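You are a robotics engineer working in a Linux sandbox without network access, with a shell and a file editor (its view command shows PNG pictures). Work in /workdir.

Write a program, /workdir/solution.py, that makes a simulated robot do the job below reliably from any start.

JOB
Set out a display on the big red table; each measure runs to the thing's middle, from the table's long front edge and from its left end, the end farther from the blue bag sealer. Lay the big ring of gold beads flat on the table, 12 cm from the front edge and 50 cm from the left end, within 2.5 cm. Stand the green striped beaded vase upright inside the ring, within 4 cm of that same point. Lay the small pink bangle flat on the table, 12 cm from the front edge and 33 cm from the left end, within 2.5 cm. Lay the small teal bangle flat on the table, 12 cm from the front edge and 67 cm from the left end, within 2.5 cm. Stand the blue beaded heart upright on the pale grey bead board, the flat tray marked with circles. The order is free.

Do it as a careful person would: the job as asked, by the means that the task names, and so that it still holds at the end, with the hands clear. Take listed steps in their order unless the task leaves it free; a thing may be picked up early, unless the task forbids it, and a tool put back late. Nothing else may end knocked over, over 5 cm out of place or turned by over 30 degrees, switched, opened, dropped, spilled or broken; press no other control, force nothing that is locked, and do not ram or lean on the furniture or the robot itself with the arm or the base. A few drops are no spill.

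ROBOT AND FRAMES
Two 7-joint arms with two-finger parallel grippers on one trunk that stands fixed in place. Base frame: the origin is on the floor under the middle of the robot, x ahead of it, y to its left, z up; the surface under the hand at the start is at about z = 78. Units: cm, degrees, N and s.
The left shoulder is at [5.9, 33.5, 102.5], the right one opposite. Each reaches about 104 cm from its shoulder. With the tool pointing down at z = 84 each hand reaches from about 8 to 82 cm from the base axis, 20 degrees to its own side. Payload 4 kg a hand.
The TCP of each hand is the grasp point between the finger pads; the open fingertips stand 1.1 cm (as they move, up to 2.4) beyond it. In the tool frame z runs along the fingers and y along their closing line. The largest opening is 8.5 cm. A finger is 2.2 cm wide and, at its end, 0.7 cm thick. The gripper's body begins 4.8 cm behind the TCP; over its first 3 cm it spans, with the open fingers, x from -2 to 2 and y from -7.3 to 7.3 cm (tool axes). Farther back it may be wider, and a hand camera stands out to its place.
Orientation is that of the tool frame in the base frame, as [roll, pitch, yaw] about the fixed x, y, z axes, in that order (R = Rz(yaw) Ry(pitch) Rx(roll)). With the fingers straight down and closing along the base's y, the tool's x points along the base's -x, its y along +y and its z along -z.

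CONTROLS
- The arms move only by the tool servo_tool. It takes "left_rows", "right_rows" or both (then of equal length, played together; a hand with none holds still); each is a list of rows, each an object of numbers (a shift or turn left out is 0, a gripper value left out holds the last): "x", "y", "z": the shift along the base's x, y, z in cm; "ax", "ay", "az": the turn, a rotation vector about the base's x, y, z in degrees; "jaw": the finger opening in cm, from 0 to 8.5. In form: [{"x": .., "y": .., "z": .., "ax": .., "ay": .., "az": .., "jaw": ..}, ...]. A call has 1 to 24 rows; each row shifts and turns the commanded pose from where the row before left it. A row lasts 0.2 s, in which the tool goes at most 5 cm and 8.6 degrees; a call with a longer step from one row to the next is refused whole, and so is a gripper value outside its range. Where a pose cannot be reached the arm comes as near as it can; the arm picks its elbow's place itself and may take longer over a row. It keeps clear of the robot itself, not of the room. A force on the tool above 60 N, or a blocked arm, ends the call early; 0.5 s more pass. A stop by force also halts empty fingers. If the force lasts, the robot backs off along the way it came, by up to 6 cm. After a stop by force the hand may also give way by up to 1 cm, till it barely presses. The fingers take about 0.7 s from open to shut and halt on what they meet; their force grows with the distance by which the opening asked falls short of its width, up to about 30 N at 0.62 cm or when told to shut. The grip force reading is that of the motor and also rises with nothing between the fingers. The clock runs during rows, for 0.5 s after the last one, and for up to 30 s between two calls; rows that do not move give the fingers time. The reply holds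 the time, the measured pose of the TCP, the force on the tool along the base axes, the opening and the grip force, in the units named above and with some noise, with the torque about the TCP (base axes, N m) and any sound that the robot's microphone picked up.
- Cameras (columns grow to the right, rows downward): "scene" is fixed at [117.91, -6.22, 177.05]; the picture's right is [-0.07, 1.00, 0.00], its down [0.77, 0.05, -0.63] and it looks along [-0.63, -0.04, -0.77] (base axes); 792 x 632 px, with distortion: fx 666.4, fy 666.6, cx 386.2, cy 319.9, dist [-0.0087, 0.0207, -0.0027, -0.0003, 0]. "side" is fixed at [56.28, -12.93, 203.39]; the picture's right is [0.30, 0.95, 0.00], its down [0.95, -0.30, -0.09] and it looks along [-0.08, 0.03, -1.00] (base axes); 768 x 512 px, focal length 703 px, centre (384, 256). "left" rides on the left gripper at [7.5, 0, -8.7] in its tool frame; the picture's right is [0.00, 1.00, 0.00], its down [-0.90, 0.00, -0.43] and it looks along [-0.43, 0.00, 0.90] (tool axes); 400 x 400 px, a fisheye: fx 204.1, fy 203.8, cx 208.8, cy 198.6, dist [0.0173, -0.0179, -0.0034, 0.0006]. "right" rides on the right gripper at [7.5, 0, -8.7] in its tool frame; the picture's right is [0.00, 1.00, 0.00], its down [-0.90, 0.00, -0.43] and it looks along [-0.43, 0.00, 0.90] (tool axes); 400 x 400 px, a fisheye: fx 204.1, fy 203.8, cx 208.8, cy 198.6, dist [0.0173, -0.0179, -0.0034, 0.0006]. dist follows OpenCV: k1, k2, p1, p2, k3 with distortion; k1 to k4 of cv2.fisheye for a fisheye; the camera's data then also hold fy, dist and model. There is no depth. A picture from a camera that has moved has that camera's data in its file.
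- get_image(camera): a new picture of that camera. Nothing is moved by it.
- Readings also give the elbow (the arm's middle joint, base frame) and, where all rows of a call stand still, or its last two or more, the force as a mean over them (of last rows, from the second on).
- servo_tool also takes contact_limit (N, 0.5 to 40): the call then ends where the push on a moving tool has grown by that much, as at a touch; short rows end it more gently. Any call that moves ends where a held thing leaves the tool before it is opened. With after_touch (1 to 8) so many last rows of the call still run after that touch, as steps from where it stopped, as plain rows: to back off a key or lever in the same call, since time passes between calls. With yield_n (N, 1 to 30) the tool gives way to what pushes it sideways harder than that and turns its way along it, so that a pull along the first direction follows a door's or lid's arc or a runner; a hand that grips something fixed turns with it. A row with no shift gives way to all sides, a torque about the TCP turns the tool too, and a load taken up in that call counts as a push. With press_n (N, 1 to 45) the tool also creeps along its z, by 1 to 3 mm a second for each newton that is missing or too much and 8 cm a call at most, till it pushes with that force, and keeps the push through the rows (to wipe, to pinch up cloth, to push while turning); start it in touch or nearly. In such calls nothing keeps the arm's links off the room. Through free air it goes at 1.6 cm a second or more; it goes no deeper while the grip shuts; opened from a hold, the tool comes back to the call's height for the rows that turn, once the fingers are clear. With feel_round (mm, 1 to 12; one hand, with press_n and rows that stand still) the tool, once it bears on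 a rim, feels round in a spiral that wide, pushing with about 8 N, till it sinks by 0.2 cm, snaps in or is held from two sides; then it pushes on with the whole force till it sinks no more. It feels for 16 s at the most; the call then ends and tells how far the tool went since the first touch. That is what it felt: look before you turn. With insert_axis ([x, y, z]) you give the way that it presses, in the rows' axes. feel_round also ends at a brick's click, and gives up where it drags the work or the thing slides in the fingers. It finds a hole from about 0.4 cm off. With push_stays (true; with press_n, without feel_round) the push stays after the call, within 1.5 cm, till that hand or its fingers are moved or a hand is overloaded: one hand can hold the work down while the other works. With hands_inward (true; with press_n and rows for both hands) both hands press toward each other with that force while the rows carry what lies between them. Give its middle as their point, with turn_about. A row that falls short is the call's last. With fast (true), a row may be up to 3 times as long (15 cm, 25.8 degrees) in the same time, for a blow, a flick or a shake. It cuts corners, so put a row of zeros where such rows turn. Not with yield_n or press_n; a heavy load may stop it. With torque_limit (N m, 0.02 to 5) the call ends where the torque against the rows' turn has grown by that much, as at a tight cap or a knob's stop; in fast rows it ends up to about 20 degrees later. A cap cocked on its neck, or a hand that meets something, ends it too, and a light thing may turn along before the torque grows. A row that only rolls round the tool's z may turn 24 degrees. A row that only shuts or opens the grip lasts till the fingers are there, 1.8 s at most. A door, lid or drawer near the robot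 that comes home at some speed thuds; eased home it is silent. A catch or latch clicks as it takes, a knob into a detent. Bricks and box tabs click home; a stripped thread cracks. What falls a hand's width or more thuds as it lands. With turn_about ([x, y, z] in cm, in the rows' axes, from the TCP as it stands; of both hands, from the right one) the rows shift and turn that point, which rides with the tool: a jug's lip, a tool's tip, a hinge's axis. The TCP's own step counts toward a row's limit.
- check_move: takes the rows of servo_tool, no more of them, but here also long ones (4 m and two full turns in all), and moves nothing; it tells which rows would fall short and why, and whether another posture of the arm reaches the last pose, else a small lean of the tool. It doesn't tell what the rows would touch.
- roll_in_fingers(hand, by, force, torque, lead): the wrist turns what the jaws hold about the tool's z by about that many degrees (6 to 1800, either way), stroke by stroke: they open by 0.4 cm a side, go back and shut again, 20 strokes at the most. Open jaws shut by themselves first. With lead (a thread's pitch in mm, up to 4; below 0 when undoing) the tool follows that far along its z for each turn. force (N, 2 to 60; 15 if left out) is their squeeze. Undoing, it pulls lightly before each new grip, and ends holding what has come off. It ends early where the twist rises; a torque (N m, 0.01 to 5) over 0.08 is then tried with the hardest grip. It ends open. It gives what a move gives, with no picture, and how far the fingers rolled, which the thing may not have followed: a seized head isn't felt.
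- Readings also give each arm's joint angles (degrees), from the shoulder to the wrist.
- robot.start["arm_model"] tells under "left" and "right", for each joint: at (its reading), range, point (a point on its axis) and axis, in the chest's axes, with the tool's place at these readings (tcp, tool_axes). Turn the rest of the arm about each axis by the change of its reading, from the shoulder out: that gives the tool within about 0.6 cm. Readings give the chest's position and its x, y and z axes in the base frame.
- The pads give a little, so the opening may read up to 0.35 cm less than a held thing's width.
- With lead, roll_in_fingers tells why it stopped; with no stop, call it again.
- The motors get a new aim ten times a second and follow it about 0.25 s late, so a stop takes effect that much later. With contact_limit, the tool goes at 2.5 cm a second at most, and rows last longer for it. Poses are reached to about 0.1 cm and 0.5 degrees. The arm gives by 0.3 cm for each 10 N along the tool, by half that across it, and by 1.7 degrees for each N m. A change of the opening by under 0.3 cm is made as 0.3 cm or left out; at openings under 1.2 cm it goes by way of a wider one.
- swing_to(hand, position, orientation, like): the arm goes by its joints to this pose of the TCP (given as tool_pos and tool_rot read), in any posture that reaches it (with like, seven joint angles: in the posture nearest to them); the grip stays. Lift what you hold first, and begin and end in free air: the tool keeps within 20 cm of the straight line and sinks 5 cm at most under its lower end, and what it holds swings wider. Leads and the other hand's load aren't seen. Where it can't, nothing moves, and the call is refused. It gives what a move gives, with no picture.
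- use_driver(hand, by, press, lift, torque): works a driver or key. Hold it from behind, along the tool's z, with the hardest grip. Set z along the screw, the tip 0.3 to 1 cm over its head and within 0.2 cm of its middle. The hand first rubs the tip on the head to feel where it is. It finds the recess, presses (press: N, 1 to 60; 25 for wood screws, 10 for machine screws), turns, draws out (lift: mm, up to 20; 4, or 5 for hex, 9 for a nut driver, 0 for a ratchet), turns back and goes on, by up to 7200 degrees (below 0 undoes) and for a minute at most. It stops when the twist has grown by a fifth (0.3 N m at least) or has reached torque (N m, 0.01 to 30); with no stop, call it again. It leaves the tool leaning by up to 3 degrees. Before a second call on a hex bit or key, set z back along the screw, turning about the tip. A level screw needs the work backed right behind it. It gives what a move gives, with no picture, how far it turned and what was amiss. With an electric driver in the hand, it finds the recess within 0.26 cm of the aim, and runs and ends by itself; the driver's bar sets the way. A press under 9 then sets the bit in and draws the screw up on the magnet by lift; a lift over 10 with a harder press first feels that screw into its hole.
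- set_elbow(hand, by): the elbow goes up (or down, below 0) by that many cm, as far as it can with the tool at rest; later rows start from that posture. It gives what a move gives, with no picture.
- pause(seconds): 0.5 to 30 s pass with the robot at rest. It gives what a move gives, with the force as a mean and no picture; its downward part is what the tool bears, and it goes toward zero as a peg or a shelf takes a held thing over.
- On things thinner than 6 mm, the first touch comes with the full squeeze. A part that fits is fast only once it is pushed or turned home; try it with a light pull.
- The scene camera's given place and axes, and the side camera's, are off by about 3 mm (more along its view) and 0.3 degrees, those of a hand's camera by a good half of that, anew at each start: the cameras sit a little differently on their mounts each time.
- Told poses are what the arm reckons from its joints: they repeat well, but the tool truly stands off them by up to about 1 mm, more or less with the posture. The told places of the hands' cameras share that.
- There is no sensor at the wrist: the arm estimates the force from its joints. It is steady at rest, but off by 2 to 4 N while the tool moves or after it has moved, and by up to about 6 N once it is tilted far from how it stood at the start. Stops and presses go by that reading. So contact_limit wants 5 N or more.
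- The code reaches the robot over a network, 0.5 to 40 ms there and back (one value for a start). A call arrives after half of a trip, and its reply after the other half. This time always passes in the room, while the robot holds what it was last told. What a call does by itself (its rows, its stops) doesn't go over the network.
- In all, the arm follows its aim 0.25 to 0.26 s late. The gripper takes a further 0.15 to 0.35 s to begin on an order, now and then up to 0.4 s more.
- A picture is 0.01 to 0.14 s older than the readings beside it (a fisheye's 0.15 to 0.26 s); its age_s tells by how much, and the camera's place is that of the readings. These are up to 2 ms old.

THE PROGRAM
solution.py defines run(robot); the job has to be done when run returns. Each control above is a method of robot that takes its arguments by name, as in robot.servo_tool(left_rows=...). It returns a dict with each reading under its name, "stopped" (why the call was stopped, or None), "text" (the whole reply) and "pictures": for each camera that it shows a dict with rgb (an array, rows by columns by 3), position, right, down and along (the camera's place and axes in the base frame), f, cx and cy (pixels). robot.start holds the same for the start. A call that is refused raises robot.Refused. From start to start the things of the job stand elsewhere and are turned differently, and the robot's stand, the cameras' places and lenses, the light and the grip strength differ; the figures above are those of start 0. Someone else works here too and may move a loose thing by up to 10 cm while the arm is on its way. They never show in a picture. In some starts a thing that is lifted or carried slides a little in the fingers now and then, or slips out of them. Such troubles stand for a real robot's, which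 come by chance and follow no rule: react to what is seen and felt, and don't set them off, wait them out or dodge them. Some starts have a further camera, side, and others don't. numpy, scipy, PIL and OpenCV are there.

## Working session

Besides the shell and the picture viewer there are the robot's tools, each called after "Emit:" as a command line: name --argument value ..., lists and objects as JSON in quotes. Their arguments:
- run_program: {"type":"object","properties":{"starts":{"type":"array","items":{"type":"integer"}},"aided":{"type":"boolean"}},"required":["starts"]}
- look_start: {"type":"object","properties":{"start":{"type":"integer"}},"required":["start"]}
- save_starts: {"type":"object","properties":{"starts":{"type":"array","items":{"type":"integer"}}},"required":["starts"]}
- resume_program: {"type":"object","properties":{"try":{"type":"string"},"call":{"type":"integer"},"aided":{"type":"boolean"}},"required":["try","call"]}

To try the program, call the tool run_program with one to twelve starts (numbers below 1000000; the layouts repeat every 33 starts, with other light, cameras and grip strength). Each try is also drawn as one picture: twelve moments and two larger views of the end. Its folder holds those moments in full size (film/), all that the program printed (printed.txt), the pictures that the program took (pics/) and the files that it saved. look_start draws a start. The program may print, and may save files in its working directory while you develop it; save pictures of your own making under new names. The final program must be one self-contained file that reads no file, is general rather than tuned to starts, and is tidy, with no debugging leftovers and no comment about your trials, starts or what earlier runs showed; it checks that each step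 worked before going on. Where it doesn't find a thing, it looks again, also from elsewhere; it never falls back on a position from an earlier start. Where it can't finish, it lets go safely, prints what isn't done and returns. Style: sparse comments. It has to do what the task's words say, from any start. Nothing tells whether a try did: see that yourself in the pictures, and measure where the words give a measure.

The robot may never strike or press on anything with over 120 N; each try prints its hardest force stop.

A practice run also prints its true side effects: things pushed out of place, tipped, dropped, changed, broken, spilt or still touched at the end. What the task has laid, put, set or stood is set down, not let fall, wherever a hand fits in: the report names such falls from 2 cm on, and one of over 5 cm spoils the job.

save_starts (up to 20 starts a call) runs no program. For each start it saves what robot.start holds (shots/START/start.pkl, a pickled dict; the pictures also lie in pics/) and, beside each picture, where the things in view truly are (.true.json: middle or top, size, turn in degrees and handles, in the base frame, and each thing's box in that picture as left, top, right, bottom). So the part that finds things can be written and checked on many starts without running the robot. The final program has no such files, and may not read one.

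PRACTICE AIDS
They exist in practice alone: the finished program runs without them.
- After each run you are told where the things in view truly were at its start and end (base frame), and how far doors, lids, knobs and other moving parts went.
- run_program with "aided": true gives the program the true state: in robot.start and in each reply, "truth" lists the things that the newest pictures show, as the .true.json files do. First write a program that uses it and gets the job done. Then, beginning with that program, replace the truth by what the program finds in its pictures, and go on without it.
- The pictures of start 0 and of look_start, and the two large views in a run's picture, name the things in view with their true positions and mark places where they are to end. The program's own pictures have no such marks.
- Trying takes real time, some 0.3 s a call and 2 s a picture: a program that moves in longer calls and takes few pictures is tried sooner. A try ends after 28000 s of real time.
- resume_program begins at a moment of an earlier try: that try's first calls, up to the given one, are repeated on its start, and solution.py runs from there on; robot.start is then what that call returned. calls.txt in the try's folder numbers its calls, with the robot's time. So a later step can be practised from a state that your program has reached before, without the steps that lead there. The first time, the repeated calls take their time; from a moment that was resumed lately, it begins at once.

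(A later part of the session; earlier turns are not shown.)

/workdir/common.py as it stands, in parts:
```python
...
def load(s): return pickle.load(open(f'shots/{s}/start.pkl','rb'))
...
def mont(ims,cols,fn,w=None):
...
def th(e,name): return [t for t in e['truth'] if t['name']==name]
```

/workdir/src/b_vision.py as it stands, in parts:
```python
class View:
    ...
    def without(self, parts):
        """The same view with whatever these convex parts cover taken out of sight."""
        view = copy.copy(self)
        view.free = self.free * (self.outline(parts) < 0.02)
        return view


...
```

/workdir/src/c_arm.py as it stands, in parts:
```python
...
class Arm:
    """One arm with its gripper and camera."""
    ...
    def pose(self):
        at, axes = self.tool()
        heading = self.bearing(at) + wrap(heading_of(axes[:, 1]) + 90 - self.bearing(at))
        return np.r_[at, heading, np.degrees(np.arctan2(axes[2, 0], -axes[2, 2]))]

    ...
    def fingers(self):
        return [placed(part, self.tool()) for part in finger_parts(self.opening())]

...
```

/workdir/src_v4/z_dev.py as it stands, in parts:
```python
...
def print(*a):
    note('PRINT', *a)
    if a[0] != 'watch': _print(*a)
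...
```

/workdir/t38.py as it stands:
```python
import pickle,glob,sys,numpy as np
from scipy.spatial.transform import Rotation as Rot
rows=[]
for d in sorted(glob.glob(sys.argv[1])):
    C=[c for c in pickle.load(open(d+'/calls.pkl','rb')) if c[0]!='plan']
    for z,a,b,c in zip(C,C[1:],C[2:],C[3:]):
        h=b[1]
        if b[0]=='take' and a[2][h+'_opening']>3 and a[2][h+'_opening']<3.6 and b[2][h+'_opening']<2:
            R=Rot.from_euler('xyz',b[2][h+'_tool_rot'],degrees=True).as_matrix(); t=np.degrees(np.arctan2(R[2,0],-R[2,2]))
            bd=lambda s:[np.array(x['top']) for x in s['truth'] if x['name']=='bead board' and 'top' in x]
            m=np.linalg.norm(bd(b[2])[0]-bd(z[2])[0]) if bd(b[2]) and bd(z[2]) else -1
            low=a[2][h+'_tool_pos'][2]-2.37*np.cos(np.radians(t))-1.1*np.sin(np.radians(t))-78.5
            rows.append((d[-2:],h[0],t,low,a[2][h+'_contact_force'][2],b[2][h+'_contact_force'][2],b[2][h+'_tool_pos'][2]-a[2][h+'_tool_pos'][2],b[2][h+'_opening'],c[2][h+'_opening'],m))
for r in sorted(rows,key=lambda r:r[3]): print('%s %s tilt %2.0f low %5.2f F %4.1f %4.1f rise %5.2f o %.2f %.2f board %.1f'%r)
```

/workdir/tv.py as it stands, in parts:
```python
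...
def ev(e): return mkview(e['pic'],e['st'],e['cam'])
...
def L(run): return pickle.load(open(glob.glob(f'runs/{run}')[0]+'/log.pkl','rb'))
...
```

```bash
cd /workdir; grep -n "PRINT\|PLAN\|check" runs/033_start92/out.txt | cut -c1-260 | head -60; python events.py runs/033_start92 runs/033_start80 runs/033_start93 runs/033_start91; python t38.py 'runs/033_*'
```

```text
23:   PLAN ring ('right', array([ 57.64, -24.41,  80.49,  39.96,   0.  ])) 0.1s
62:   PLAN pink ('right', array([81.82, -2.76, 81.19, 48.41, 36.  ])) 0.3s
101:   PLAN teal ('left', array([ 80.81,  -6.23,  81.19, -18.09,  36.  ])) 0.3s
145:   PLAN heart ('left', array([  42.96,   40.39,   85.71, -125.23,   38.  ])) 0.0s
160:PRINT the heart slipped
175:PRINT the heart slipped
210:   PLAN heart ('left', array([51.48, 43.6 , 85.75, 61.98, 34.  ])) 0.3s
224:195 check left hand would fall short: row 3 (row 3: joint 1 at its end (1 is at the shoulder); short by 9.0 cm and 13.0 degrees; another posture of the arm reaches the last pose)
225:196 check left hand would fall short: row 3 (row 3: joint 1 at its end (1 is at the shoulder); short by 7.2 cm and 11.0 degrees; another posture of the arm reaches the last pose)
226:197 check left hand would fall short: row 2, 3 (row 2: joint 1 at its end (1 is at the shoulder); short by 2.6 cm and 4.0 degrees; another posture of the arm reaches the last pose)
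227:198 check left hand would fall short: row 3 (row 3: joint 1 at its end (1 is at the shoulder); short by 6.9 cm and 11.0 degrees; another posture of the arm reaches the last pose)
228:PRINT the left arm finds no clear way
253:   PLAN heart ('left', array([53.87, 41.8 , 85.76, 22.24, 32.  ])) 0.3s
267:229 check left hand would fall short: row 3 (row 3: joint 1 at its end (1 is at the shoulder); short by 6.7 cm and 6.0 degrees; another posture of the arm reaches the last pose)
268:230 check left hand would fall short: row 3 (row 3: joint 1 at its end (1 is at the shoulder); short by 7.7 cm and 6.0 degrees; another posture of the arm reaches the last pose)
269:231 check left hand would fall short: row 3 (row 3: joint 1 at its end (1 is at the shoulder); short by 10.9 cm and 7.0 degrees; another posture of the arm reaches the last pose)
270:232 check left hand would fall short: row 3 (row 3: joint 1 at its end (1 is at the shoulder); short by 6.4 cm and 6.0 degrees; another posture of the arm reaches the last pose)
271:PRINT the left arm finds no clear way
296:   PLAN heart ('left', array([53.79, 41.76, 85.73, 22.22, 36.  ])) 0.3s
310:263 check left hand would fall short: row 3 (row 3: joint 1 at its end (1 is at the shoulder); short by 4.5 cm and 4.0 degrees; another posture of the arm reaches the last pose)
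311:264 check left hand would fall short: row 3 (row 3: joint 1 at its end (1 is at the shoulder); short by 5.3 cm and 4.0 degrees; another posture of the arm reaches the last pose)
312:265 check left hand would fall short: row 3 (row 3: joint 1 at its end (1 is at the shoulder); short by 7.3 cm and 4.0 degrees; another posture of the arm reaches the last pose)
313:266 check left hand would fall short: row 3 (row 3: joint 1 at its end (1 is at the shoulder); short by 4.3 cm and 4.0 degrees; another posture of the arm reaches the last pose)
314:PRINT the left arm finds no clear way
339:   PLAN heart ('left', array([53.77, 41.64, 85.75, 34.04, 34.  ])) 0.3s
353:297 check left hand would fall short: row 3 (row 3: joint 1 at its end (1 is at the shoulder); short by 5.8 cm and 6.0 degrees; another posture of the arm reaches the last pose)
354:298 check left hand would fall short: row 3 (row 3: joint 1 at its end (1 is at the shoulder); short by 6.9 cm and 7.0 degrees; another posture of the arm reaches the last pose)
355:299 check left hand would fall short: row 3 (row 3: joint 1 at its end (1 is at the shoulder); short by 10.8 cm and 9.0 degrees; another posture of the arm reaches the last pose)
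356:300 check left hand would fall short: row 3 (row 3: joint 1 at its end (1 is at the shoulder); short by 5.6 cm and 6.0 degrees; another posture of the arm reaches the last pose)
357:PRINT the left arm finds no clear way
382:   PLAN heart ('left', array([53.67, 41.53, 85.78, 34.26, 30.  ])) 0.3s
396:331 check left hand would fall short: row 3 (row 3: joint 1 at its end (1 is at the shoulder); short by 7.9 cm and 9.0 degrees; another posture of the arm reaches the last pose)
397:332 check left hand would fall short: row 3 (row 3: joint 1 at its end (1 is at the shoulder); short by 9.4 cm and 10.0 degrees; another posture of the arm reaches the last pose)
398:333 check left hand would fall short: row 3 (row 3: joint 1 at its end (1 is at the shoulder); short by 15.5 cm and 12.0 degrees; another posture of the arm reaches the last pose)
399:334 check left hand would fall short: row 3 (row 3: joint 1 at its end (1 is at the shoulder); short by 7.6 cm and 9.0 degrees; another posture of the arm reaches the last pose)
400:PRINT the left arm finds no clear way
425:   PLAN heart ('left', array([53.57, 41.72, 85.76, 10.2 , 32.  ])) 0.3s
438:364 check left hand would fall short: row 3 (row 3: joint 1 at its end (1 is at the shoulder); short by 6.3 cm and 4.0 degrees; another posture of the arm reaches the last pose)
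439:365 check left hand would fall short: row 3 (row 3: joint 1 at its end (1 is at the shoulder); short by 7.3 cm and 4.0 degrees; another posture of the arm reaches the last pose)
440:366 check left hand would fall short: row 3 (row 3: joint 1 at its end (1 is at the shoulder); short by 10.5 cm and 5.0 degrees; another posture of the arm reaches the last pose)
441:367 check left hand would fall short: row 3 (row 3: joint 1 at its end (1 is at the shoulder); short by 6.1 cm and 4.0 degrees; another posture of the arm reaches the last pose)
442:PRINT the left arm finds no clear way
467:   PLAN heart ('left', array([53.47, 41.54, 85.79, 22.43, 28.  ])) 0.3s
482:399 check left hand would fall short: row 3 (row 3: joint 1 at its end (1 is at the shoulder); short by 8.2 cm and 7.0 degrees; another posture of the arm reaches the last pose)
483:400 check left hand would fall short: row 3 (row 3: joint 1 at its end (1 is at the shoulder); short by 9.9 cm and 8.0 degrees; another posture of the arm reaches the last pose)
484:401 check left hand would fall short: row 3 (row 3: joint 1 at its end (1 is at the shoulder); short by 15.0 cm and 9.0 degrees; another posture of the arm reaches the last pose)
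485:402 check left hand would fall short: row 3 (row 3: joint 1 at its end (1 is at the shoulder); short by 8.2 cm and 7.0 degrees; another posture of the arm reaches the last pose)
486:PRINT the left arm finds no clear way
511:   PLAN vase ('right', array([ 49.95, -39.6 , 103.7 ,  47.12,  90.  ])) 0.0s
567:PRINT Not done: stand the heart on the board
== runs/033_start92
82 238.3 let_go>put l beaded heart [50.4 42.1 85.3] -> [50.4 42.  83.4] yaw -18.0 -18.0 tilt 1 0 tcp [50.1 42.2 90.1] [50.1 42.2 89.3] o 4.2 rel [-0.6  0.   0.9]
89 261.4 let_go>put>follow l beaded heart [50.4 42.  84.8] -> [50.9 42.1 84.8] yaw -18.0 24.0 tilt 0 5 tcp [50.  42.2 90.7] [50.  41.8 90.6] o 4.2 rel [-0.1 -0.1 -0. ]
90 266.1 let_go>put>follow l beaded heart [50.9 42.1 84.8] -> [50.7 42.6 84.9] yaw 24.0 66.0 tilt 5 10 tcp [50.  41.8 90.6] [50.1 41.5 90.6] o 4.2 rel [-0.1 -0.  -0. ]
93 270.8 let_go>put l beaded heart [50.7 42.6 83.8] -> [50.7 42.6 83.7] yaw 66.0 66.0 tilt 10 8 tcp [50.1 41.5 89.5] [50.1 41.5 89.5] o 4.2 rel [-0.1 -0.   0. ]
94 272.1 let_go>put>release l beaded heart [50.7 42.6 83.7] -> [51.6 44.  83.4] yaw 66.0 62.0 tilt 8 0 tcp [50.1 41.5 89.5] [50.1 41.5 89.5] o 4.88 rel [0.9 0.1 1.5]
== runs/033_start80
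45 121.6 take r teal [75.7 -5.  79.1] -> [75.8 -4.7 79.2] yaw -90.0 -88.0 tilt 0 2 tcp [74.2 -1.7 81.3] [74.3 -1.7 81.4] o 1.1 rel [ 0.1 -0.2  0.1]
46 123.0 take r teal [75.8 -4.7 79.2] -> [76.4 -4.6 79.1] yaw -88.0 -76.0 tilt 2 0 tcp [74.3 -1.7 81.4] [74.2 -1.8 82.7] o 0.0 rel [0.2 0.1 1.6]
57 149.3 take r teal [76.4 -4.6 79.1] -> [76.4 -4.1 79.1] yaw -76.0 -72.0 tilt 0 0 tcp [74.2 -1.7 81.2] [74.4 -1.6 81.9] o 0.0 rel [-0.1 -0.4  0.7]
58 151.2 let_go>release r teal [76.4 -4.1 79.1] -> [75.8 -3.2 79.1] yaw -72.0 -72.0 tilt 0 0 tcp [74.4 -1.6 81.9] [74.4 -1.6 81.9] o 3.38 rel [ 0.  -1.1 -0. ]
69 177.2 take r teal [75.8 -3.2 79.1] -> [75.8 -2.7 79.2] yaw -72.0 -66.0 tilt 0 1 tcp [73.  -0.8 81.2] [73.  -0.8 81.3] o 1.22 rel [ 0.4 -0.4  0.1]
== runs/033_start93
12 41.3 take r bead ring [ 47.3 -17.5  79. ] -> [ 46.7 -17.5  79. ] yaw -45.0 -40.0 tilt 0 0 tcp [ 49.3 -22.8  80.4] [ 49.3 -22.8  80.5] o 1.95 rel [-0.6 -0.2  0.1]
14 47.6 put>follow r bead ring [ 46.7 -17.5  82. ] -> [52.4  0.4 81.7] yaw -40.0 -24.0 tilt 0 3 tcp [ 49.3 -22.9  83.5] [56.2 -4.  83.4] o 1.95 rel [0.  0.1 0.2]
15 50.1 put r bead ring [52.4  0.4 81.7] -> [52.4  0.5 79.1] yaw -24.0 -24.0 tilt 3 1 tcp [56.2 -4.  83.4] [56.2 -4.  80.6] o 1.95 rel [ 0.  -0.  -0.2]
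== runs/033_start91
78 200.6 put>follow l beaded heart [71.9  1.6 86.2] -> [74.9 -0.2 85.5] yaw -29.0 -27.0 tilt 1 1 tcp [71.6  1.8 88.9] [74.5  0.1 88.9] o 5.12 rel [-0.1 -0.   0.7]
82 213.6 let_go>put>follow l beaded heart [74.9 -0.2 85.8] -> [77.5  0.  85.8] yaw -27.0 -24.0 tilt 1 5 tcp [74.5  0.1 89.2] [76.8  0.3 89.2] o 5.12 rel [-0. -0.  0.]
84 217.7 let_go>put l beaded heart [77.5  0.  85.8] -> [77.6  0.  84. ] yaw -23.0 -24.0 tilt 5 2 tcp [76.8  0.4 89.1] [77.   0.3 87.4] o 5.12 rel [-0.1 -0.   0.1]
99 269.5 take r striped beaded vase [ 46.2 -42.5  93.4] -> [ 46.  -42.9  96.7] yaw -116.0 -116.0 tilt 0 0 tcp [ 46.3 -42.6 103.7] [ 46.3 -42.6 107.2] o 6.65 rel [-0.2  0.1 -0.4]
90 r tilt 32 low  0.07 F  2.6  1.5 rise  0.02 o 1.20 1.20 board 0.1
80 l tilt 16 low  0.10 F -1.3 -0.3 rise  0.03 o 1.37 1.37 board 0.0
93 r tilt 20 low  0.11 F  0.8  0.8 rise  0.00 o 1.20 1.20 board 0.0
80 r tilt 20 low  0.11 F -0.6  0.7 rise  0.05 o 1.22 1.22 board 0.0
80 r tilt 21 low  0.11 F  0.1 -0.9 rise  0.72 o 0.00 3.38 board 0.0
90 r tilt 24 low  0.13 F  1.8  1.8 rise  0.03 o 1.20 1.20 board 0.0
95 l tilt 28 low  0.13 F  2.1  2.2 rise  0.01 o 1.17 1.17 board 0.0
91 r tilt 28 low  0.13 F  0.2  1.1 rise  0.02 o 1.20 1.20 board 0.0
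96 r tilt 16 low  0.15 F -1.7 -1.0 rise  0.04 o 1.20 1.20 board 0.0
96 l tilt 24 low  0.16 F  0.6  1.0 rise  0.01 o 1.17 1.17 board 0.0
94 r tilt 12 low  0.17 F  1.0  1.1 rise  0.01 o 1.20 1.20 board 0.0
80 r tilt 20 low  0.18 F -1.2  0.9 rise  0.13 o 1.10 0.00 board 0.0
94 r tilt 20 low  0.18 F -0.4 -0.4 rise  0.02 o 1.29 1.29 board 0.0
95 l tilt 16 low  0.18 F  1.7  3.8 rise  0.24 o 1.17 1.17 board 0.0
92 r tilt 36 low  0.19 F -1.1 -0.9 rise  0.02 o 1.21 1.21 board 0.0
91 r tilt 20 low  0.19 F  1.9  1.9 rise  0.02 o 1.20 1.20 board 0.0
92 l tilt 36 low  0.20 F  1.0  1.1 rise  0.00 o 1.21 1.21 board 0.0
93 r tilt 16 low  0.23 F  1.1  0.8 rise -0.01 o 1.20 1.20 board 0.0
```

View /workdir/runs/033_start92/film.png

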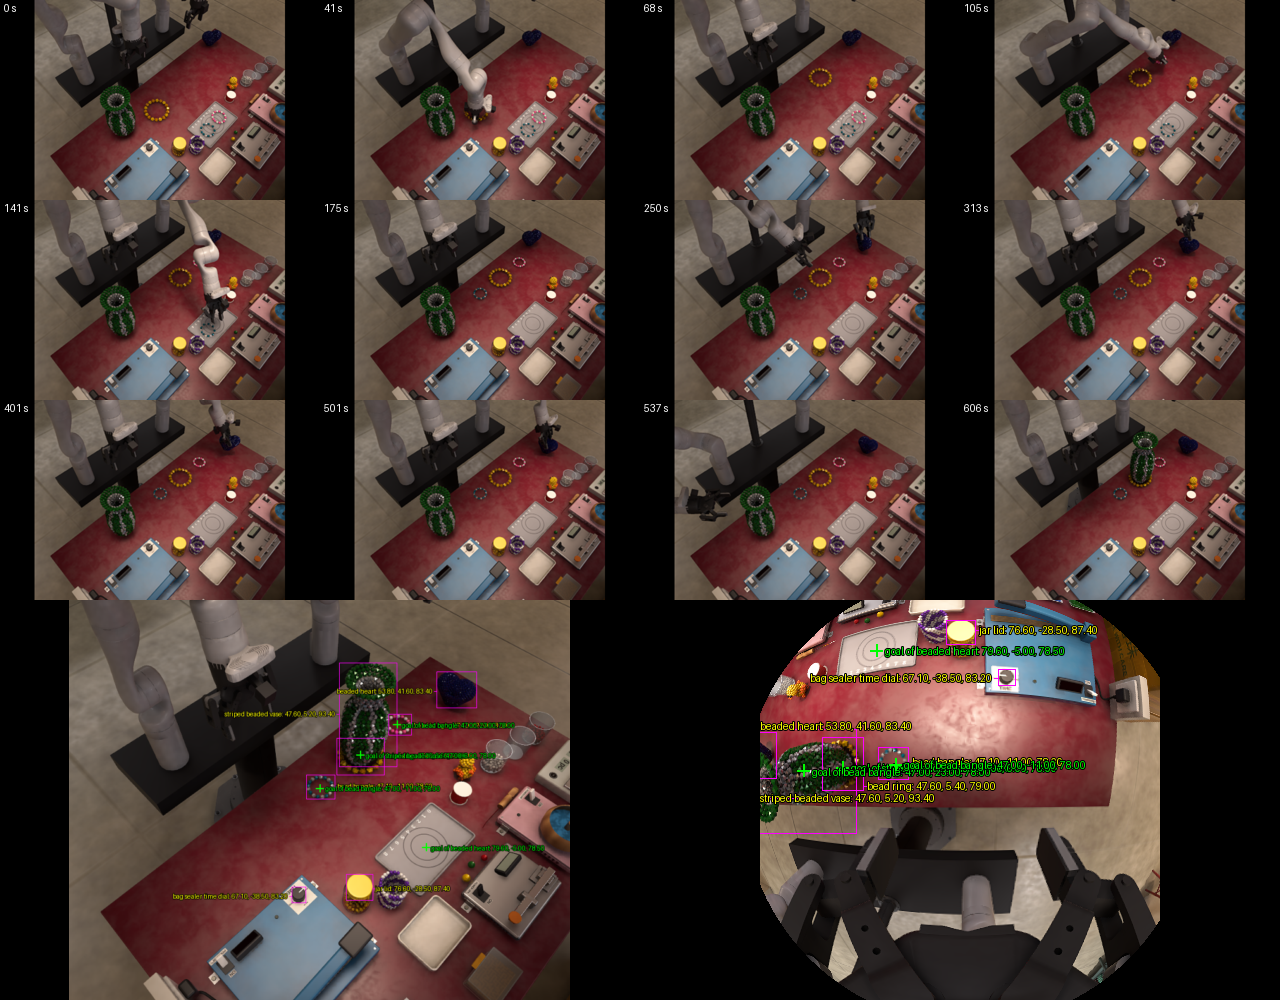

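```bash
cd /workdir; grep -v "find\| pic " runs/033_start92/out.txt | awk '$3=="l"' | cut -c1-200 | sed -n '1,4p;22,75p' | sed -e 's/ o .* q / q /' ; grep -n -B6 -A3 "PRINT the right" runs/033_start93/out.txt | cut -c1-250; python - <<'E'
import pickle
s=pickle.load(open('shots/0/start.pkl','rb'))
for h in ('left','right'):
    print(h,[ (j['range']) for j in s['arm_model'][h]['joints']] if 'joints' in s['arm_model'][h] else s['arm_model'][h])
E
```

```text
1 servo l t=2 [  42.27   18.16  118.98 -180.      0.  ] q [-5, 15, -39, 66, 10, 102, 149] survey 
2 swing l t=10 [ 46.06  30.03 118.98  -0.03   9.9 ] q [-1, 5, -6, 75, 1, 89, -5] survey 
37 servo l t=65 [ 41.61   9.74 100.51 -33.58   5.2 ] q [21, 16, -15, 97, 5, 63, -4] inspect>follow 
40 servo l t=68 [ 46.08  30.02 118.97   0.27   9.9 ] q [4, 5, -1, 75, 1, 89, -5] survey>follow 
109 servo l t=175 [ 45.96  30.03 119.02  -0.14  10.1 ] q [-22, 7, -30, 75, 4, 89, -8] survey 
120 servo l t=187 [ 36.24  38.69 100.54   9.64   5.  ] q [-31, 0, -21, 115, 0, 60, 1] inspect>follow 
123 servo l t=191 [ 39.66  39.56  96.6  -57.81  21.2 ] q [-47, 10, -19, 116, -22, 55, 99] take>follow 
124 servo l t=195 [  42.96   40.45   92.68 -124.95   38.1 ] q [-42, 44, -28, 83, -4, 88, 141] take>follow 
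126 servo l t=196 [  42.86   40.36   92.7  -125.48   38.1 ] q [-42, 44, -29, 83, -4, 87, 142] take 
127 servo l t=199 [  42.83   40.24   89.17 -125.48   38.2 ] q [-42, 47, -28, 85, -3, 83, 142] take 
129 servo l t=202 [  42.82   40.24   85.72 -125.45   38.  ] q [-41, 50, -28, 87, -2, 79, 143] take 
131 servo l t=204 [  42.83   40.24   85.75 -125.38   38.  ] q [-41, 50, -28, 87, -2, 79, 143] take 
133 servo l t=207 [  42.81   40.21   88.25 -125.44   38.1 ] q [-42, 47, -28, 86, -2, 82, 142] take 
143 servo l t=224 [  42.91   40.2    90.13 -125.38   38.1 ] q [-42, 46, -29, 85, -3, 84, 142] let_go 
145 servo l t=230 [ 46.36  41.22  90.16 -75.15  37.8 ] q [-53, 36, -24, 103, -26, 58, 124] let_go>put>follow 
146 servo l t=235 [ 50.02  42.29  90.15 -25.24  38.1 ] q [-57, 26, -31, 126, -65, 20, 116] let_go>put>follow 
150 servo l t=237 [ 50.11  42.22  90.13 -25.24  38.1 ] q [-57, 26, -31, 126, -65, 20, 116] let_go>put>follow 
151 servo l t=238 [ 50.06  42.19  89.32 -25.3   38.4 ] q [-59, 28, -34, 127, -68, 18, 120] let_go>put stopped in row 4 (left hand): the force on the tool changed by as much
161 servo l t=255 [ 50.    42.18  90.49 -25.3   38.3 ] q [-57, 25, -31, 126, -65, 20, 116] let_go 
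163 servo l t=257 [ 50.02  42.22  90.66 -25.3   38.3 ] q [-57, 25, -31, 126, -64, 21, 115] let_go>put>follow 
164 servo l t=261 [50.04 41.81 90.62 17.03 43.4 ] q [16, 19, 27, 142, -175, 22, 165] let_go>put>follow 
165 servo l t=266 [50.06 41.45 90.64 58.87 48.1 ] q [65, 46, 69, 127, -171, -13, 101] let_go>put>follow 
169 servo l t=268 [49.97 41.41 90.61 58.9  48.6 ] q [65, 46, 68, 127, -166, -13, 96] let_go>put>follow 
170 servo l t=270 [50.06 41.47 89.52 58.8  48.6 ] q [64, 47, 66, 127, -162, -12, 90] let_go>put stopped in row 4 (left hand): the force on the tool changed by as much
171 servo l t=271 [50.08 41.48 89.51 58.82 48.6 ] q [63, 47, 66, 127, -161, -12, 90] let_go>put stopped in row 3 (left hand): the force on the tool changed by as much
172 servo l t=272 [50.08 41.47 89.51 58.9  48.6 ] q [63, 47, 66, 127, -161, -12, 90] let_go>put>release 
173 servo l t=274 [50.08 41.47 89.51 58.9  48.6 ] q [63, 47, 66, 127, -161, -12, 90] let_go>put>release 
174 servo l t=276 [50.03 41.49 96.51 58.9  48.6 ] q [68, 35, 70, 123, -150, -24, 87] let_go>put>release 
176 servo l t=280 [ 45.98  30.05 118.95  -0.02  10.2 ] q [120, -24, 82, 78, -150, -96, 149] survey>follow 
182 servo l t=283 [ 43.73  40.74 100.53  10.79   4.6 ] q [108, -37, 86, 105, -139, -77, 138] inspect>follow 
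185 servo l t=288 [51.46 43.53 92.75 62.06 34.1 ] q [147, -31, 128, 116, -108, -62, 57] take>follow 
187 servo l t=289 [51.5  43.78 92.76 61.61 34.1 ] q [146, -31, 127, 116, -108, -62, 58] take 
188 servo l t=292 [51.54 43.78 89.18 61.51 34.1 ] q [149, -35, 131, 118, -102, -60, 51] take 
190 servo l t=294 [51.55 43.76 85.78 61.58 34.  ] q [151, -39, 134, 120, -96, -59, 44] take 
192 servo l t=296 [51.54 43.77 85.83 61.88 33.8 ] q [151, -39, 134, 120, -97, -59, 45] take 
194 servo l t=298 [51.5  43.77 88.27 61.91 33.9 ] q [150, -37, 131, 118, -101, -60, 50] take 
200 servo l t=303 [54.01 41.77 88.27 21.84 33.8 ] q [133, -33, 126, 129, -79, -36, 73] let_go>put>follow 
204 servo l t=305 [53.89 41.89 88.33 21.84 33.8 ] q [132, -33, 126, 129, -79, -35, 73] let_go>put>follow 
205 servo l t=308 [53.97 41.82 85.81 22.24 34.1 ] q [134, -38, 126, 130, -71, -40, 65] let_go>put stopped in row 8 (left hand): the force on the tool changed by as much
206 servo l t=309 [53.97 41.82 85.81 22.24 34.1 ] q [134, -38, 126, 130, -71, -40, 65] let_go>put>release 
207 servo l t=311 [53.97 41.82 85.81 22.24 34.1 ] q [134, -38, 126, 130, -71, -40, 65] let_go>put>release 
208 servo l t=313 [53.99 41.84 92.85 22.24 34.1 ] q [128, -26, 121, 126, -95, -33, 88] let_go>put>release 
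210 servo l t=316 [ 45.96  29.98 118.98  -0.03  10.  ] q [120, -25, 81, 77, -149, -97, 148] survey>follow 
216 servo l t=320 [ 47.79  40.8  100.46  10.12   4.9 ] q [116, -38, 94, 99, -139, -77, 141] inspect>follow 
219 servo l t=322 [53.82 41.82 92.79 22.36 32.  ] q [127, -27, 119, 124, -101, -35, 93] take>follow 
221 servo l t=324 [53.97 41.85 92.8  21.84 32.2 ] q [126, -27, 119, 124, -100, -34, 94] take 
222 servo l t=326 [54.04 41.84 89.2  21.86 32.  ] q [131, -32, 124, 126, -88, -35, 82] take 
224 servo l t=329 [53.95 41.86 85.74 21.69 31.9 ] q [134, -38, 127, 128, -76, -37, 71] take 
226 servo l t=331 [53.95 41.87 85.76 21.69 31.9 ] q [134, -37, 127, 128, -76, -37, 71] take 
228 servo l t=334 [53.98 41.83 88.27 21.69 31.9 ] q [132, -33, 125, 127, -85, -35, 79] take 
234 servo l t=335 [53.85 41.81 88.25 22.21 31.7 ] q [132, -33, 125, 127, -86, -36, 79] let_go>put>follow 
238 servo l t=337 [53.84 41.78 88.29 22.19 31.9 ] q [132, -33, 125, 127, -85, -35, 78] let_go>put>follow 
239 servo l t=339 [53.94 41.82 85.77 21.69 31.9 ] q [134, -37, 127, 128, -76, -37, 71] let_go>put stopped in row 8 (left hand): the force on the tool changed by as much
240 servo l t=341 [53.94 41.82 85.77 21.69 31.9 ] q [134, -37, 127, 128, -76, -37, 71] let_go>put>release 
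241 servo l t=342 [53.94 41.82 85.77 21.69 31.9 ] q [134, -37, 127, 128, -76, -37, 71] let_go>put>release 
242 servo l t=344 [53.98 41.79 92.76 21.69 31.9 ] q [127, -27, 120, 124, -101, -34, 94] let_go>put>release 
244 servo l t=347 [ 45.93  30.12 119.06   0.14  10.2 ] q [120, -25, 80, 77, -149, -97, 147] survey>follow 
250 servo l t=351 [ 47.7   40.78 100.46   9.58   5.  ] q [115, -38, 93, 99, -138, -77, 141] inspect>follow 
134-106 servo r t=153 [ 46.03 -29.99 119.11   0.26  10.2 ] o 8.53 F [-0.5, -0.1, 0.8] q [16, 5, 13, 76, 0, 89, -3] inspect>follow 
135-108 servo l t=156 [ 42.81  30.23 100.44  -5.11   5.1 ] o 8.53 F [-1.4, -0.3, 1.0] q [2, 8, -2, 107, 0, 61, 1] inspect>follow 
136-109 pic 33 left inspect
137-     find heart (array([49.33, 29.54, 78.  ]), '12', 'up')
138-   PLAN heart ('right', array([49.  , 29.47, 85.83, 12.19, 22.  ])) 0.3s
139-111 servo l t=159 [ 46.02  30.04 118.99  -0.05   9.7 ] o 8.53 F [-1.2, 0.4, -1.3] q [3, 5, -2, 75, 1, 90, -5] take>follow 
140:PRINT the right arm finds no clear way
141-112 pic 34 left survey
142-113 pic 35 right survey
143-     find vase (array([ 62.72, -49.81,  78.  ]), '0', 'up')
left {'at': [-15.18, 10.71, -42.24, 78.85, 7.2, 93.22, 153.78], 'range': [[-175.0, 175.0], [-126.0, 126.0], [-175.0, 175.0], [2.0, 145.0], [-175.0, 175.0], [-117.0, 117.0], [-175.0, 175.0]], 'point': [[6.0, 33.0, -12.84], [5.86, 33.52, 0.0], [9.47, 35.16, 20.67], [12.96, 35.61, 41.42], [31.35, 25.87, 42.65], [40.84, 21.19, 43.23], [40.81, 21.19, 26.49]], 'axis': [[0.0, 0.0, -1.0], [-0.2618, 0.9651, 0.0], [0.1793, 0.0486, 0.9826], [0.4436, 0.8875, -0.1249], [0.8962, -0.4402, 0.055], [0.4409, 0.8976, 0.0002], [-0.001, 0.0007, -1.0]], 'slides': [False, False, False, False, False, False, False], 'tcp': [40.8, 21.2, 12.28], 'tool_axes': [[-1.0, -0.001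, 0.001], [-0.001, 1.0, 0.0007], [-0.001, 0.0007, -1.0]]}
right {'at': [-32.72, 17.12, -69.12, 83.46, 15.96, 90.28, 144.57], 'range': [[-175.0, 175.0], [-126.0, 126.0], [-175.0, 175.0], [2.0, 145.0], [-175.0, 175.0], [-117.0, 117.0], [-175.0, 175.0]], 'point': [[6.0, -33.0, -12.84], [5.71, -33.45, 0.0], [10.58, -37.34, 20.11], [15.43, -40.19, 40.39], [32.05, -27.6, 40.66], [40.67, -21.44, 40.71], [40.66, -21.43, 23.96]], 'axis': [[0.0, 0.0, 1.0], [0.5406, 0.8413, 0.0], [-0.2477, 0.1592, -0.9557], [-0.5586, 0.7825, 0.2751], [-0.8147, -0.5799, -0.0046], [-0.5799, 0.8147, 0.0001], [0.0003, 0.0001, 1.0]], 'slides': [False, False, False, False, False, False, False], 'tcp': [40.65, -21.43, 9.76], 'tool_axes': [[-1.0, -0.0002, 0.0003], [-0.0002, 1.0, -0.0001], [-0.0003, -0.0001, -1.0]]}
```

```bash
cd /workdir; cat tv.py; grep -n " pic " runs/033_start92/out.txt | grep let_go; sed -n 160,190p runs/033_start92/out.txt | cut -c1-150; ls t3[4-7].py; sed -n 1,40p t37.py
```

```text
import time,sys
exec(''.join(open('src/'+f).read() for f in ('a_head.py','b_vision.py','c_arm.py','d_job.py')))
from common import *
np.set_printoptions(precision=2,suppress=True,linewidth=200)
def mkview(pic,st,cam):
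    v=View(pic)
    return v.without(Arm(None,cam,st).fingers()) if cam in('left','right') else v
def ev(e): return mkview(e['pic'],e['st'],e['cam'])
def floor_of(T):
    b=[t for t in T if t['name']=='bead board' and 'top' in t]
    if not b: return lambda p:np.r_[p[:2],78.]
    b=b[0]['top']; return lambda p:np.r_[p[:2],78.5 if abs(p[0]-b[0])<7.5 and abs(p[1]-b[1])<12 else 78.]
def rep(S):
    for k in S:
        v=S[k]; ok=np.array([x for x in v if x is not None])
        print(f'{k:34s} {len(ok)}/{len(v)}',*( ('mean',ok.mean(0),'maxabs',np.abs(ok).max(0)) if len(ok) else ()))
def L(run): return pickle.load(open(glob.glob(f'runs/{run}')[0]+'/log.pkl','rb'))
def show(run,idx,cols=4,w=400,fn='v/a.png'):
    l=L(run); ims=[]
    for i in idx:
        im=(255*(l[i]['pic']['rgb']/255.)**0.8).astype(np.uint8).copy(); cv2.putText(im,f"{i} {l[i]['cam']} {l[i]['tag']}",(5,390),0,0.5,(255,255,0),1); ims.append(im)
    mont(ims,cols,fn,w=w)
163:138 pic 38 right let_go
166:142 pic 39 left let_go
170:147 pic 40 left let_go>put>watch
171:148 pic 41 right let_go>put>watch
178:156 pic 42 right let_go
181:160 pic 43 left let_go
186:166 pic 44 left let_go>put>watch
187:167 pic 45 right let_go>put>watch
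230:201 pic 55 left let_go>put>watch
231:202 pic 56 right let_go>put>watch
273:235 pic 66 left let_go>put>watch
274:236 pic 67 right let_go>put>watch
316:269 pic 77 left let_go>put>watch
317:270 pic 78 right let_go>put>watch
359:303 pic 88 left let_go>put>watch
360:304 pic 89 right let_go>put>watch
402:337 pic 99 left let_go>put>watch
403:338 pic 100 right let_go>put>watch
444:370 pic 110 left let_go>put>watch
445:371 pic 111 right let_go>put>watch
488:405 pic 121 left let_go>put>watch
489:406 pic 122 right let_go>put>watch
PRINT the heart slipped
136 servo r t=211 [ 48.05  -6.67 104.7   54.14  40.1 ] o 8.52 F [1.5, 2.7, -2.6] q [18, 7, 0, 114, -43, 33, 67] let_go>follow 
137 servo r t=214 [ 50.08  16.79  90.5  108.53  69.8 ] o 8.52 F [0.9, 1.0, -3.7] q [13, 61, -19, 77, -65, 62, 130] let_go>follow 
138 pic 38 right let_go
140 servo r t=218 [ 48.09  -6.68 104.79  54.41  40.  ] o 8.52 F [2.0, 0.3, -2.7] q [22, 6, 4, 114, -44, 34, 68] let_go>follow 
141 servo r t=222 [ 46.05 -29.93 119.01   0.02  10.2 ] o 8.52 F [1.6, 0.7, -1.3] q [17, 5, 14, 76, -1, 89, -3] let_go>follow 
142 pic 39 left let_go
143 servo l t=224 [  42.91   40.2    90.13 -125.38   38.1 ] o 4.76 F [1.6, 1.3, -2.7] q [-42, 46, -29, 85, -3, 84, 142] let_go 
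145 servo l t=230 [ 46.36  41.22  90.16 -75.15  37.8 ] o 4.76 F [0.3, 1.8, -2.5] q [-53, 36, -24, 103, -26, 58, 124] let_go>put>follow 
146 servo l t=235 [ 50.02  42.29  90.15 -25.24  38.1 ] o 4.76 F [0.9, 0.6, -1.3] q [-57, 26, -31, 126, -65, 20, 116] let_go>put>follow 
147 pic 40 left let_go>put>watch
148 pic 41 right let_go>put>watch
     find board (array([80.5, -4.5, 78. ]), '90', 'up')
150 servo l t=237 [ 50.11  42.22  90.13 -25.24  38.1 ] o 4.76 F [0.1, 0.9, 0.0] q [-57, 26, -31, 126, -65, 20, 116] let_go>put>follow 
151 servo l t=238 [ 50.06  42.19  89.32 -25.3   38.4 ] o 4.2 F [0.4, 0.9, 1.2] q [-59, 28, -34, 127, -68, 18, 120] let_go>put stopped in row 4 (left h
PRINT the heart slipped
154 servo r t=242 [ 48.12  -6.09 104.32  44.83  40.  ] o 8.52 F [3.7, 2.0, -1.8] q [24, 6, -1, 116, -33, 24, 47] let_go>follow 
155 servo r t=246 [50.18 17.73 89.66 89.31 70.1 ] o 8.52 F [1.1, 1.3, -3.2] q [17, 55, -15, 98, -99, 50, 153] let_go>follow 
156 pic 42 right let_go
158 servo r t=250 [ 48.06  -6.11 104.37  44.73  40.  ] o 8.52 F [3.3, 1.4, -3.0] q [36, 5, 13, 116, -36, 25, 49] let_go>follow 
159 servo r t=253 [ 46.02 -30.02 119.03  -0.14  10.1 ] o 8.52 F [1.9, 1.0, -1.2] q [27, 5, 25, 76, -1, 89, -2] let_go>follow 
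160 pic 43 left let_go
161 servo l t=255 [ 50.    42.18  90.49 -25.3   38.3 ] o 4.2 F [-0.2, 0.1, -1.0] q [-57, 25, -31, 126, -65, 20, 116] let_go 
163 servo l t=257 [ 50.02  42.22  90.66 -25.3   38.3 ] o 4.2 F [0.1, -0.2, -2.0] q [-57, 25, -31, 126, -64, 21, 115] let_go>put>follow 
164 servo l t=261 [50.04 41.81 90.62 17.03 43.4 ] o 4.2 F [-0.2, -0.6, -1.4] q [16, 19, 27, 142, -175, 22, 165] let_go>put>follow 
165 servo l t=266 [50.06 41.45 90.64 58.87 48.1 ] o 4.2 F [-1.1, -1.6, -2.2] q [65, 46, 69, 127, -171, -13, 101] let_go>put>follow 
166 pic 44 left let_go>put>watch
167 pic 45 right let_go>put>watch
     find board (array([80.5, -4.5, 78. ]), '90', 'up')
169 servo l t=268 [49.97 41.41 90.61 58.9  48.6 ] o 4.2 F [0.0, -1.7, -2.5] q [65, 46, 68, 127, -166, -13, 96] let_go>put>follow 
170 servo l t=270 [50.06 41.47 89.52 58.8  48.6 ] o 4.2 F [-1.7, -1.2, 0.1] q [64, 47, 66, 127, -162, -12, 90] let_go>put stopped in row 4 (left hand)
t34.py
t35.py
t36.py
t37.py
from tv import *
def fitn(view, solid, tool, held, n):
    def place_of(x):
        spin = turn('y', 8 * x[2])
        return Place(placed(spin @ held.at + (x[0], x[3] if n>3 else 0, x[1]), tool), tool.axes @ spin @ held.axes)
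    p,o=fit_outline(view, solid, place_of, n)
    return within(p, tool),o
for d in sorted(glob.glob('runs/01[345]*')):
    l=pickle.load(open(d+'/log.pkl','rb')); g=None; N='striped beaded vase'
    for i,e in enumerate(l):
        if e['cam'] not in('left','right') or not 6<e['st'][e['cam']+'_opening']<8 or not th(e,N) or Arm(None,e['cam'],e['st']).pose()[4]<80: continue
        if e['tag']=='take': g=e
        elif 'watch' in e['tag'] and g is not None and e['cam']==g['cam']:
            t0,t1=th(g,N)[0],th(e,N)[0]
            T0,T1=(Arm(None,x['cam'],x['st']).tool() for x in (g,e))
            held=within(Place(np.r_[t0['centre'][:2],78],np.eye(3)),T0); held=Place(held.at*(1,0,1),held.axes)
            sh=((np.array(t1['centre'])-T1.at)@T1.axes-(np.array(t0['centre'])-T0.at)@T0.axes)[::2]
            out=[]
            for n in (3,4):
                (a,oa),(b,ob)=(fitn(ev(x),SOLIDS['vase'],T,held,n) for x,T in ((g,T0),(e,T1)))
                mid=lambda p:placed(15.4*UP,p)[::2]
                out+=['| ov %.2f %.2f lean %5.1f'%(oa,ob,lean(b)-lean(a)),mid(b)-mid(a)]
            print(d[5:],'true',t0['tilt'],t1['tilt'],sh,*out)
```

```bash
cd /workdir; export OMP_NUM_THREADS=1 OPENBLAS_NUM_THREADS=1; cat > t39.py <<'E'
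from tv import *
l=L('033_start92'); ims=[]
for i in (38,39,42,43):
    e=l[i]; im=(255*(e['pic']['rgb']/255.)**0.6).astype(np.uint8).copy()
    t=th(e,'beaded heart'); print(i,t and (t[0]['centre'],t[0].get('tilt')),Arm(None,'left',e['st']).pose())
    ims.append(im)
for i in (38,42):
    e=l[i]; v=ev(e).without(Arm(None,'left',e['st']).fingers()); ims.append((np.dstack([v.colours['blue'],v.free*.5,v.free*.5])*255).astype(np.uint8))
mont(ims,3,'v/a.png',w=400)
E
python t39.py
```

```text
38 ([42.7, 40.0, 83.5], 1) [  42.81   40.22   88.25 -125.44   38.  ]
39 ([42.7, 39.9, 83.5], 1) [  42.81   40.21   88.25 -125.44   38.  ]
42 ([50.4, 42.0, 83.4], 0) [ 50.05  42.2   89.32 -25.24  38.3 ]
43 ([50.4, 42.0, 83.4], 0) [ 50.04  42.2   89.32 -25.3   38.3 ]
```

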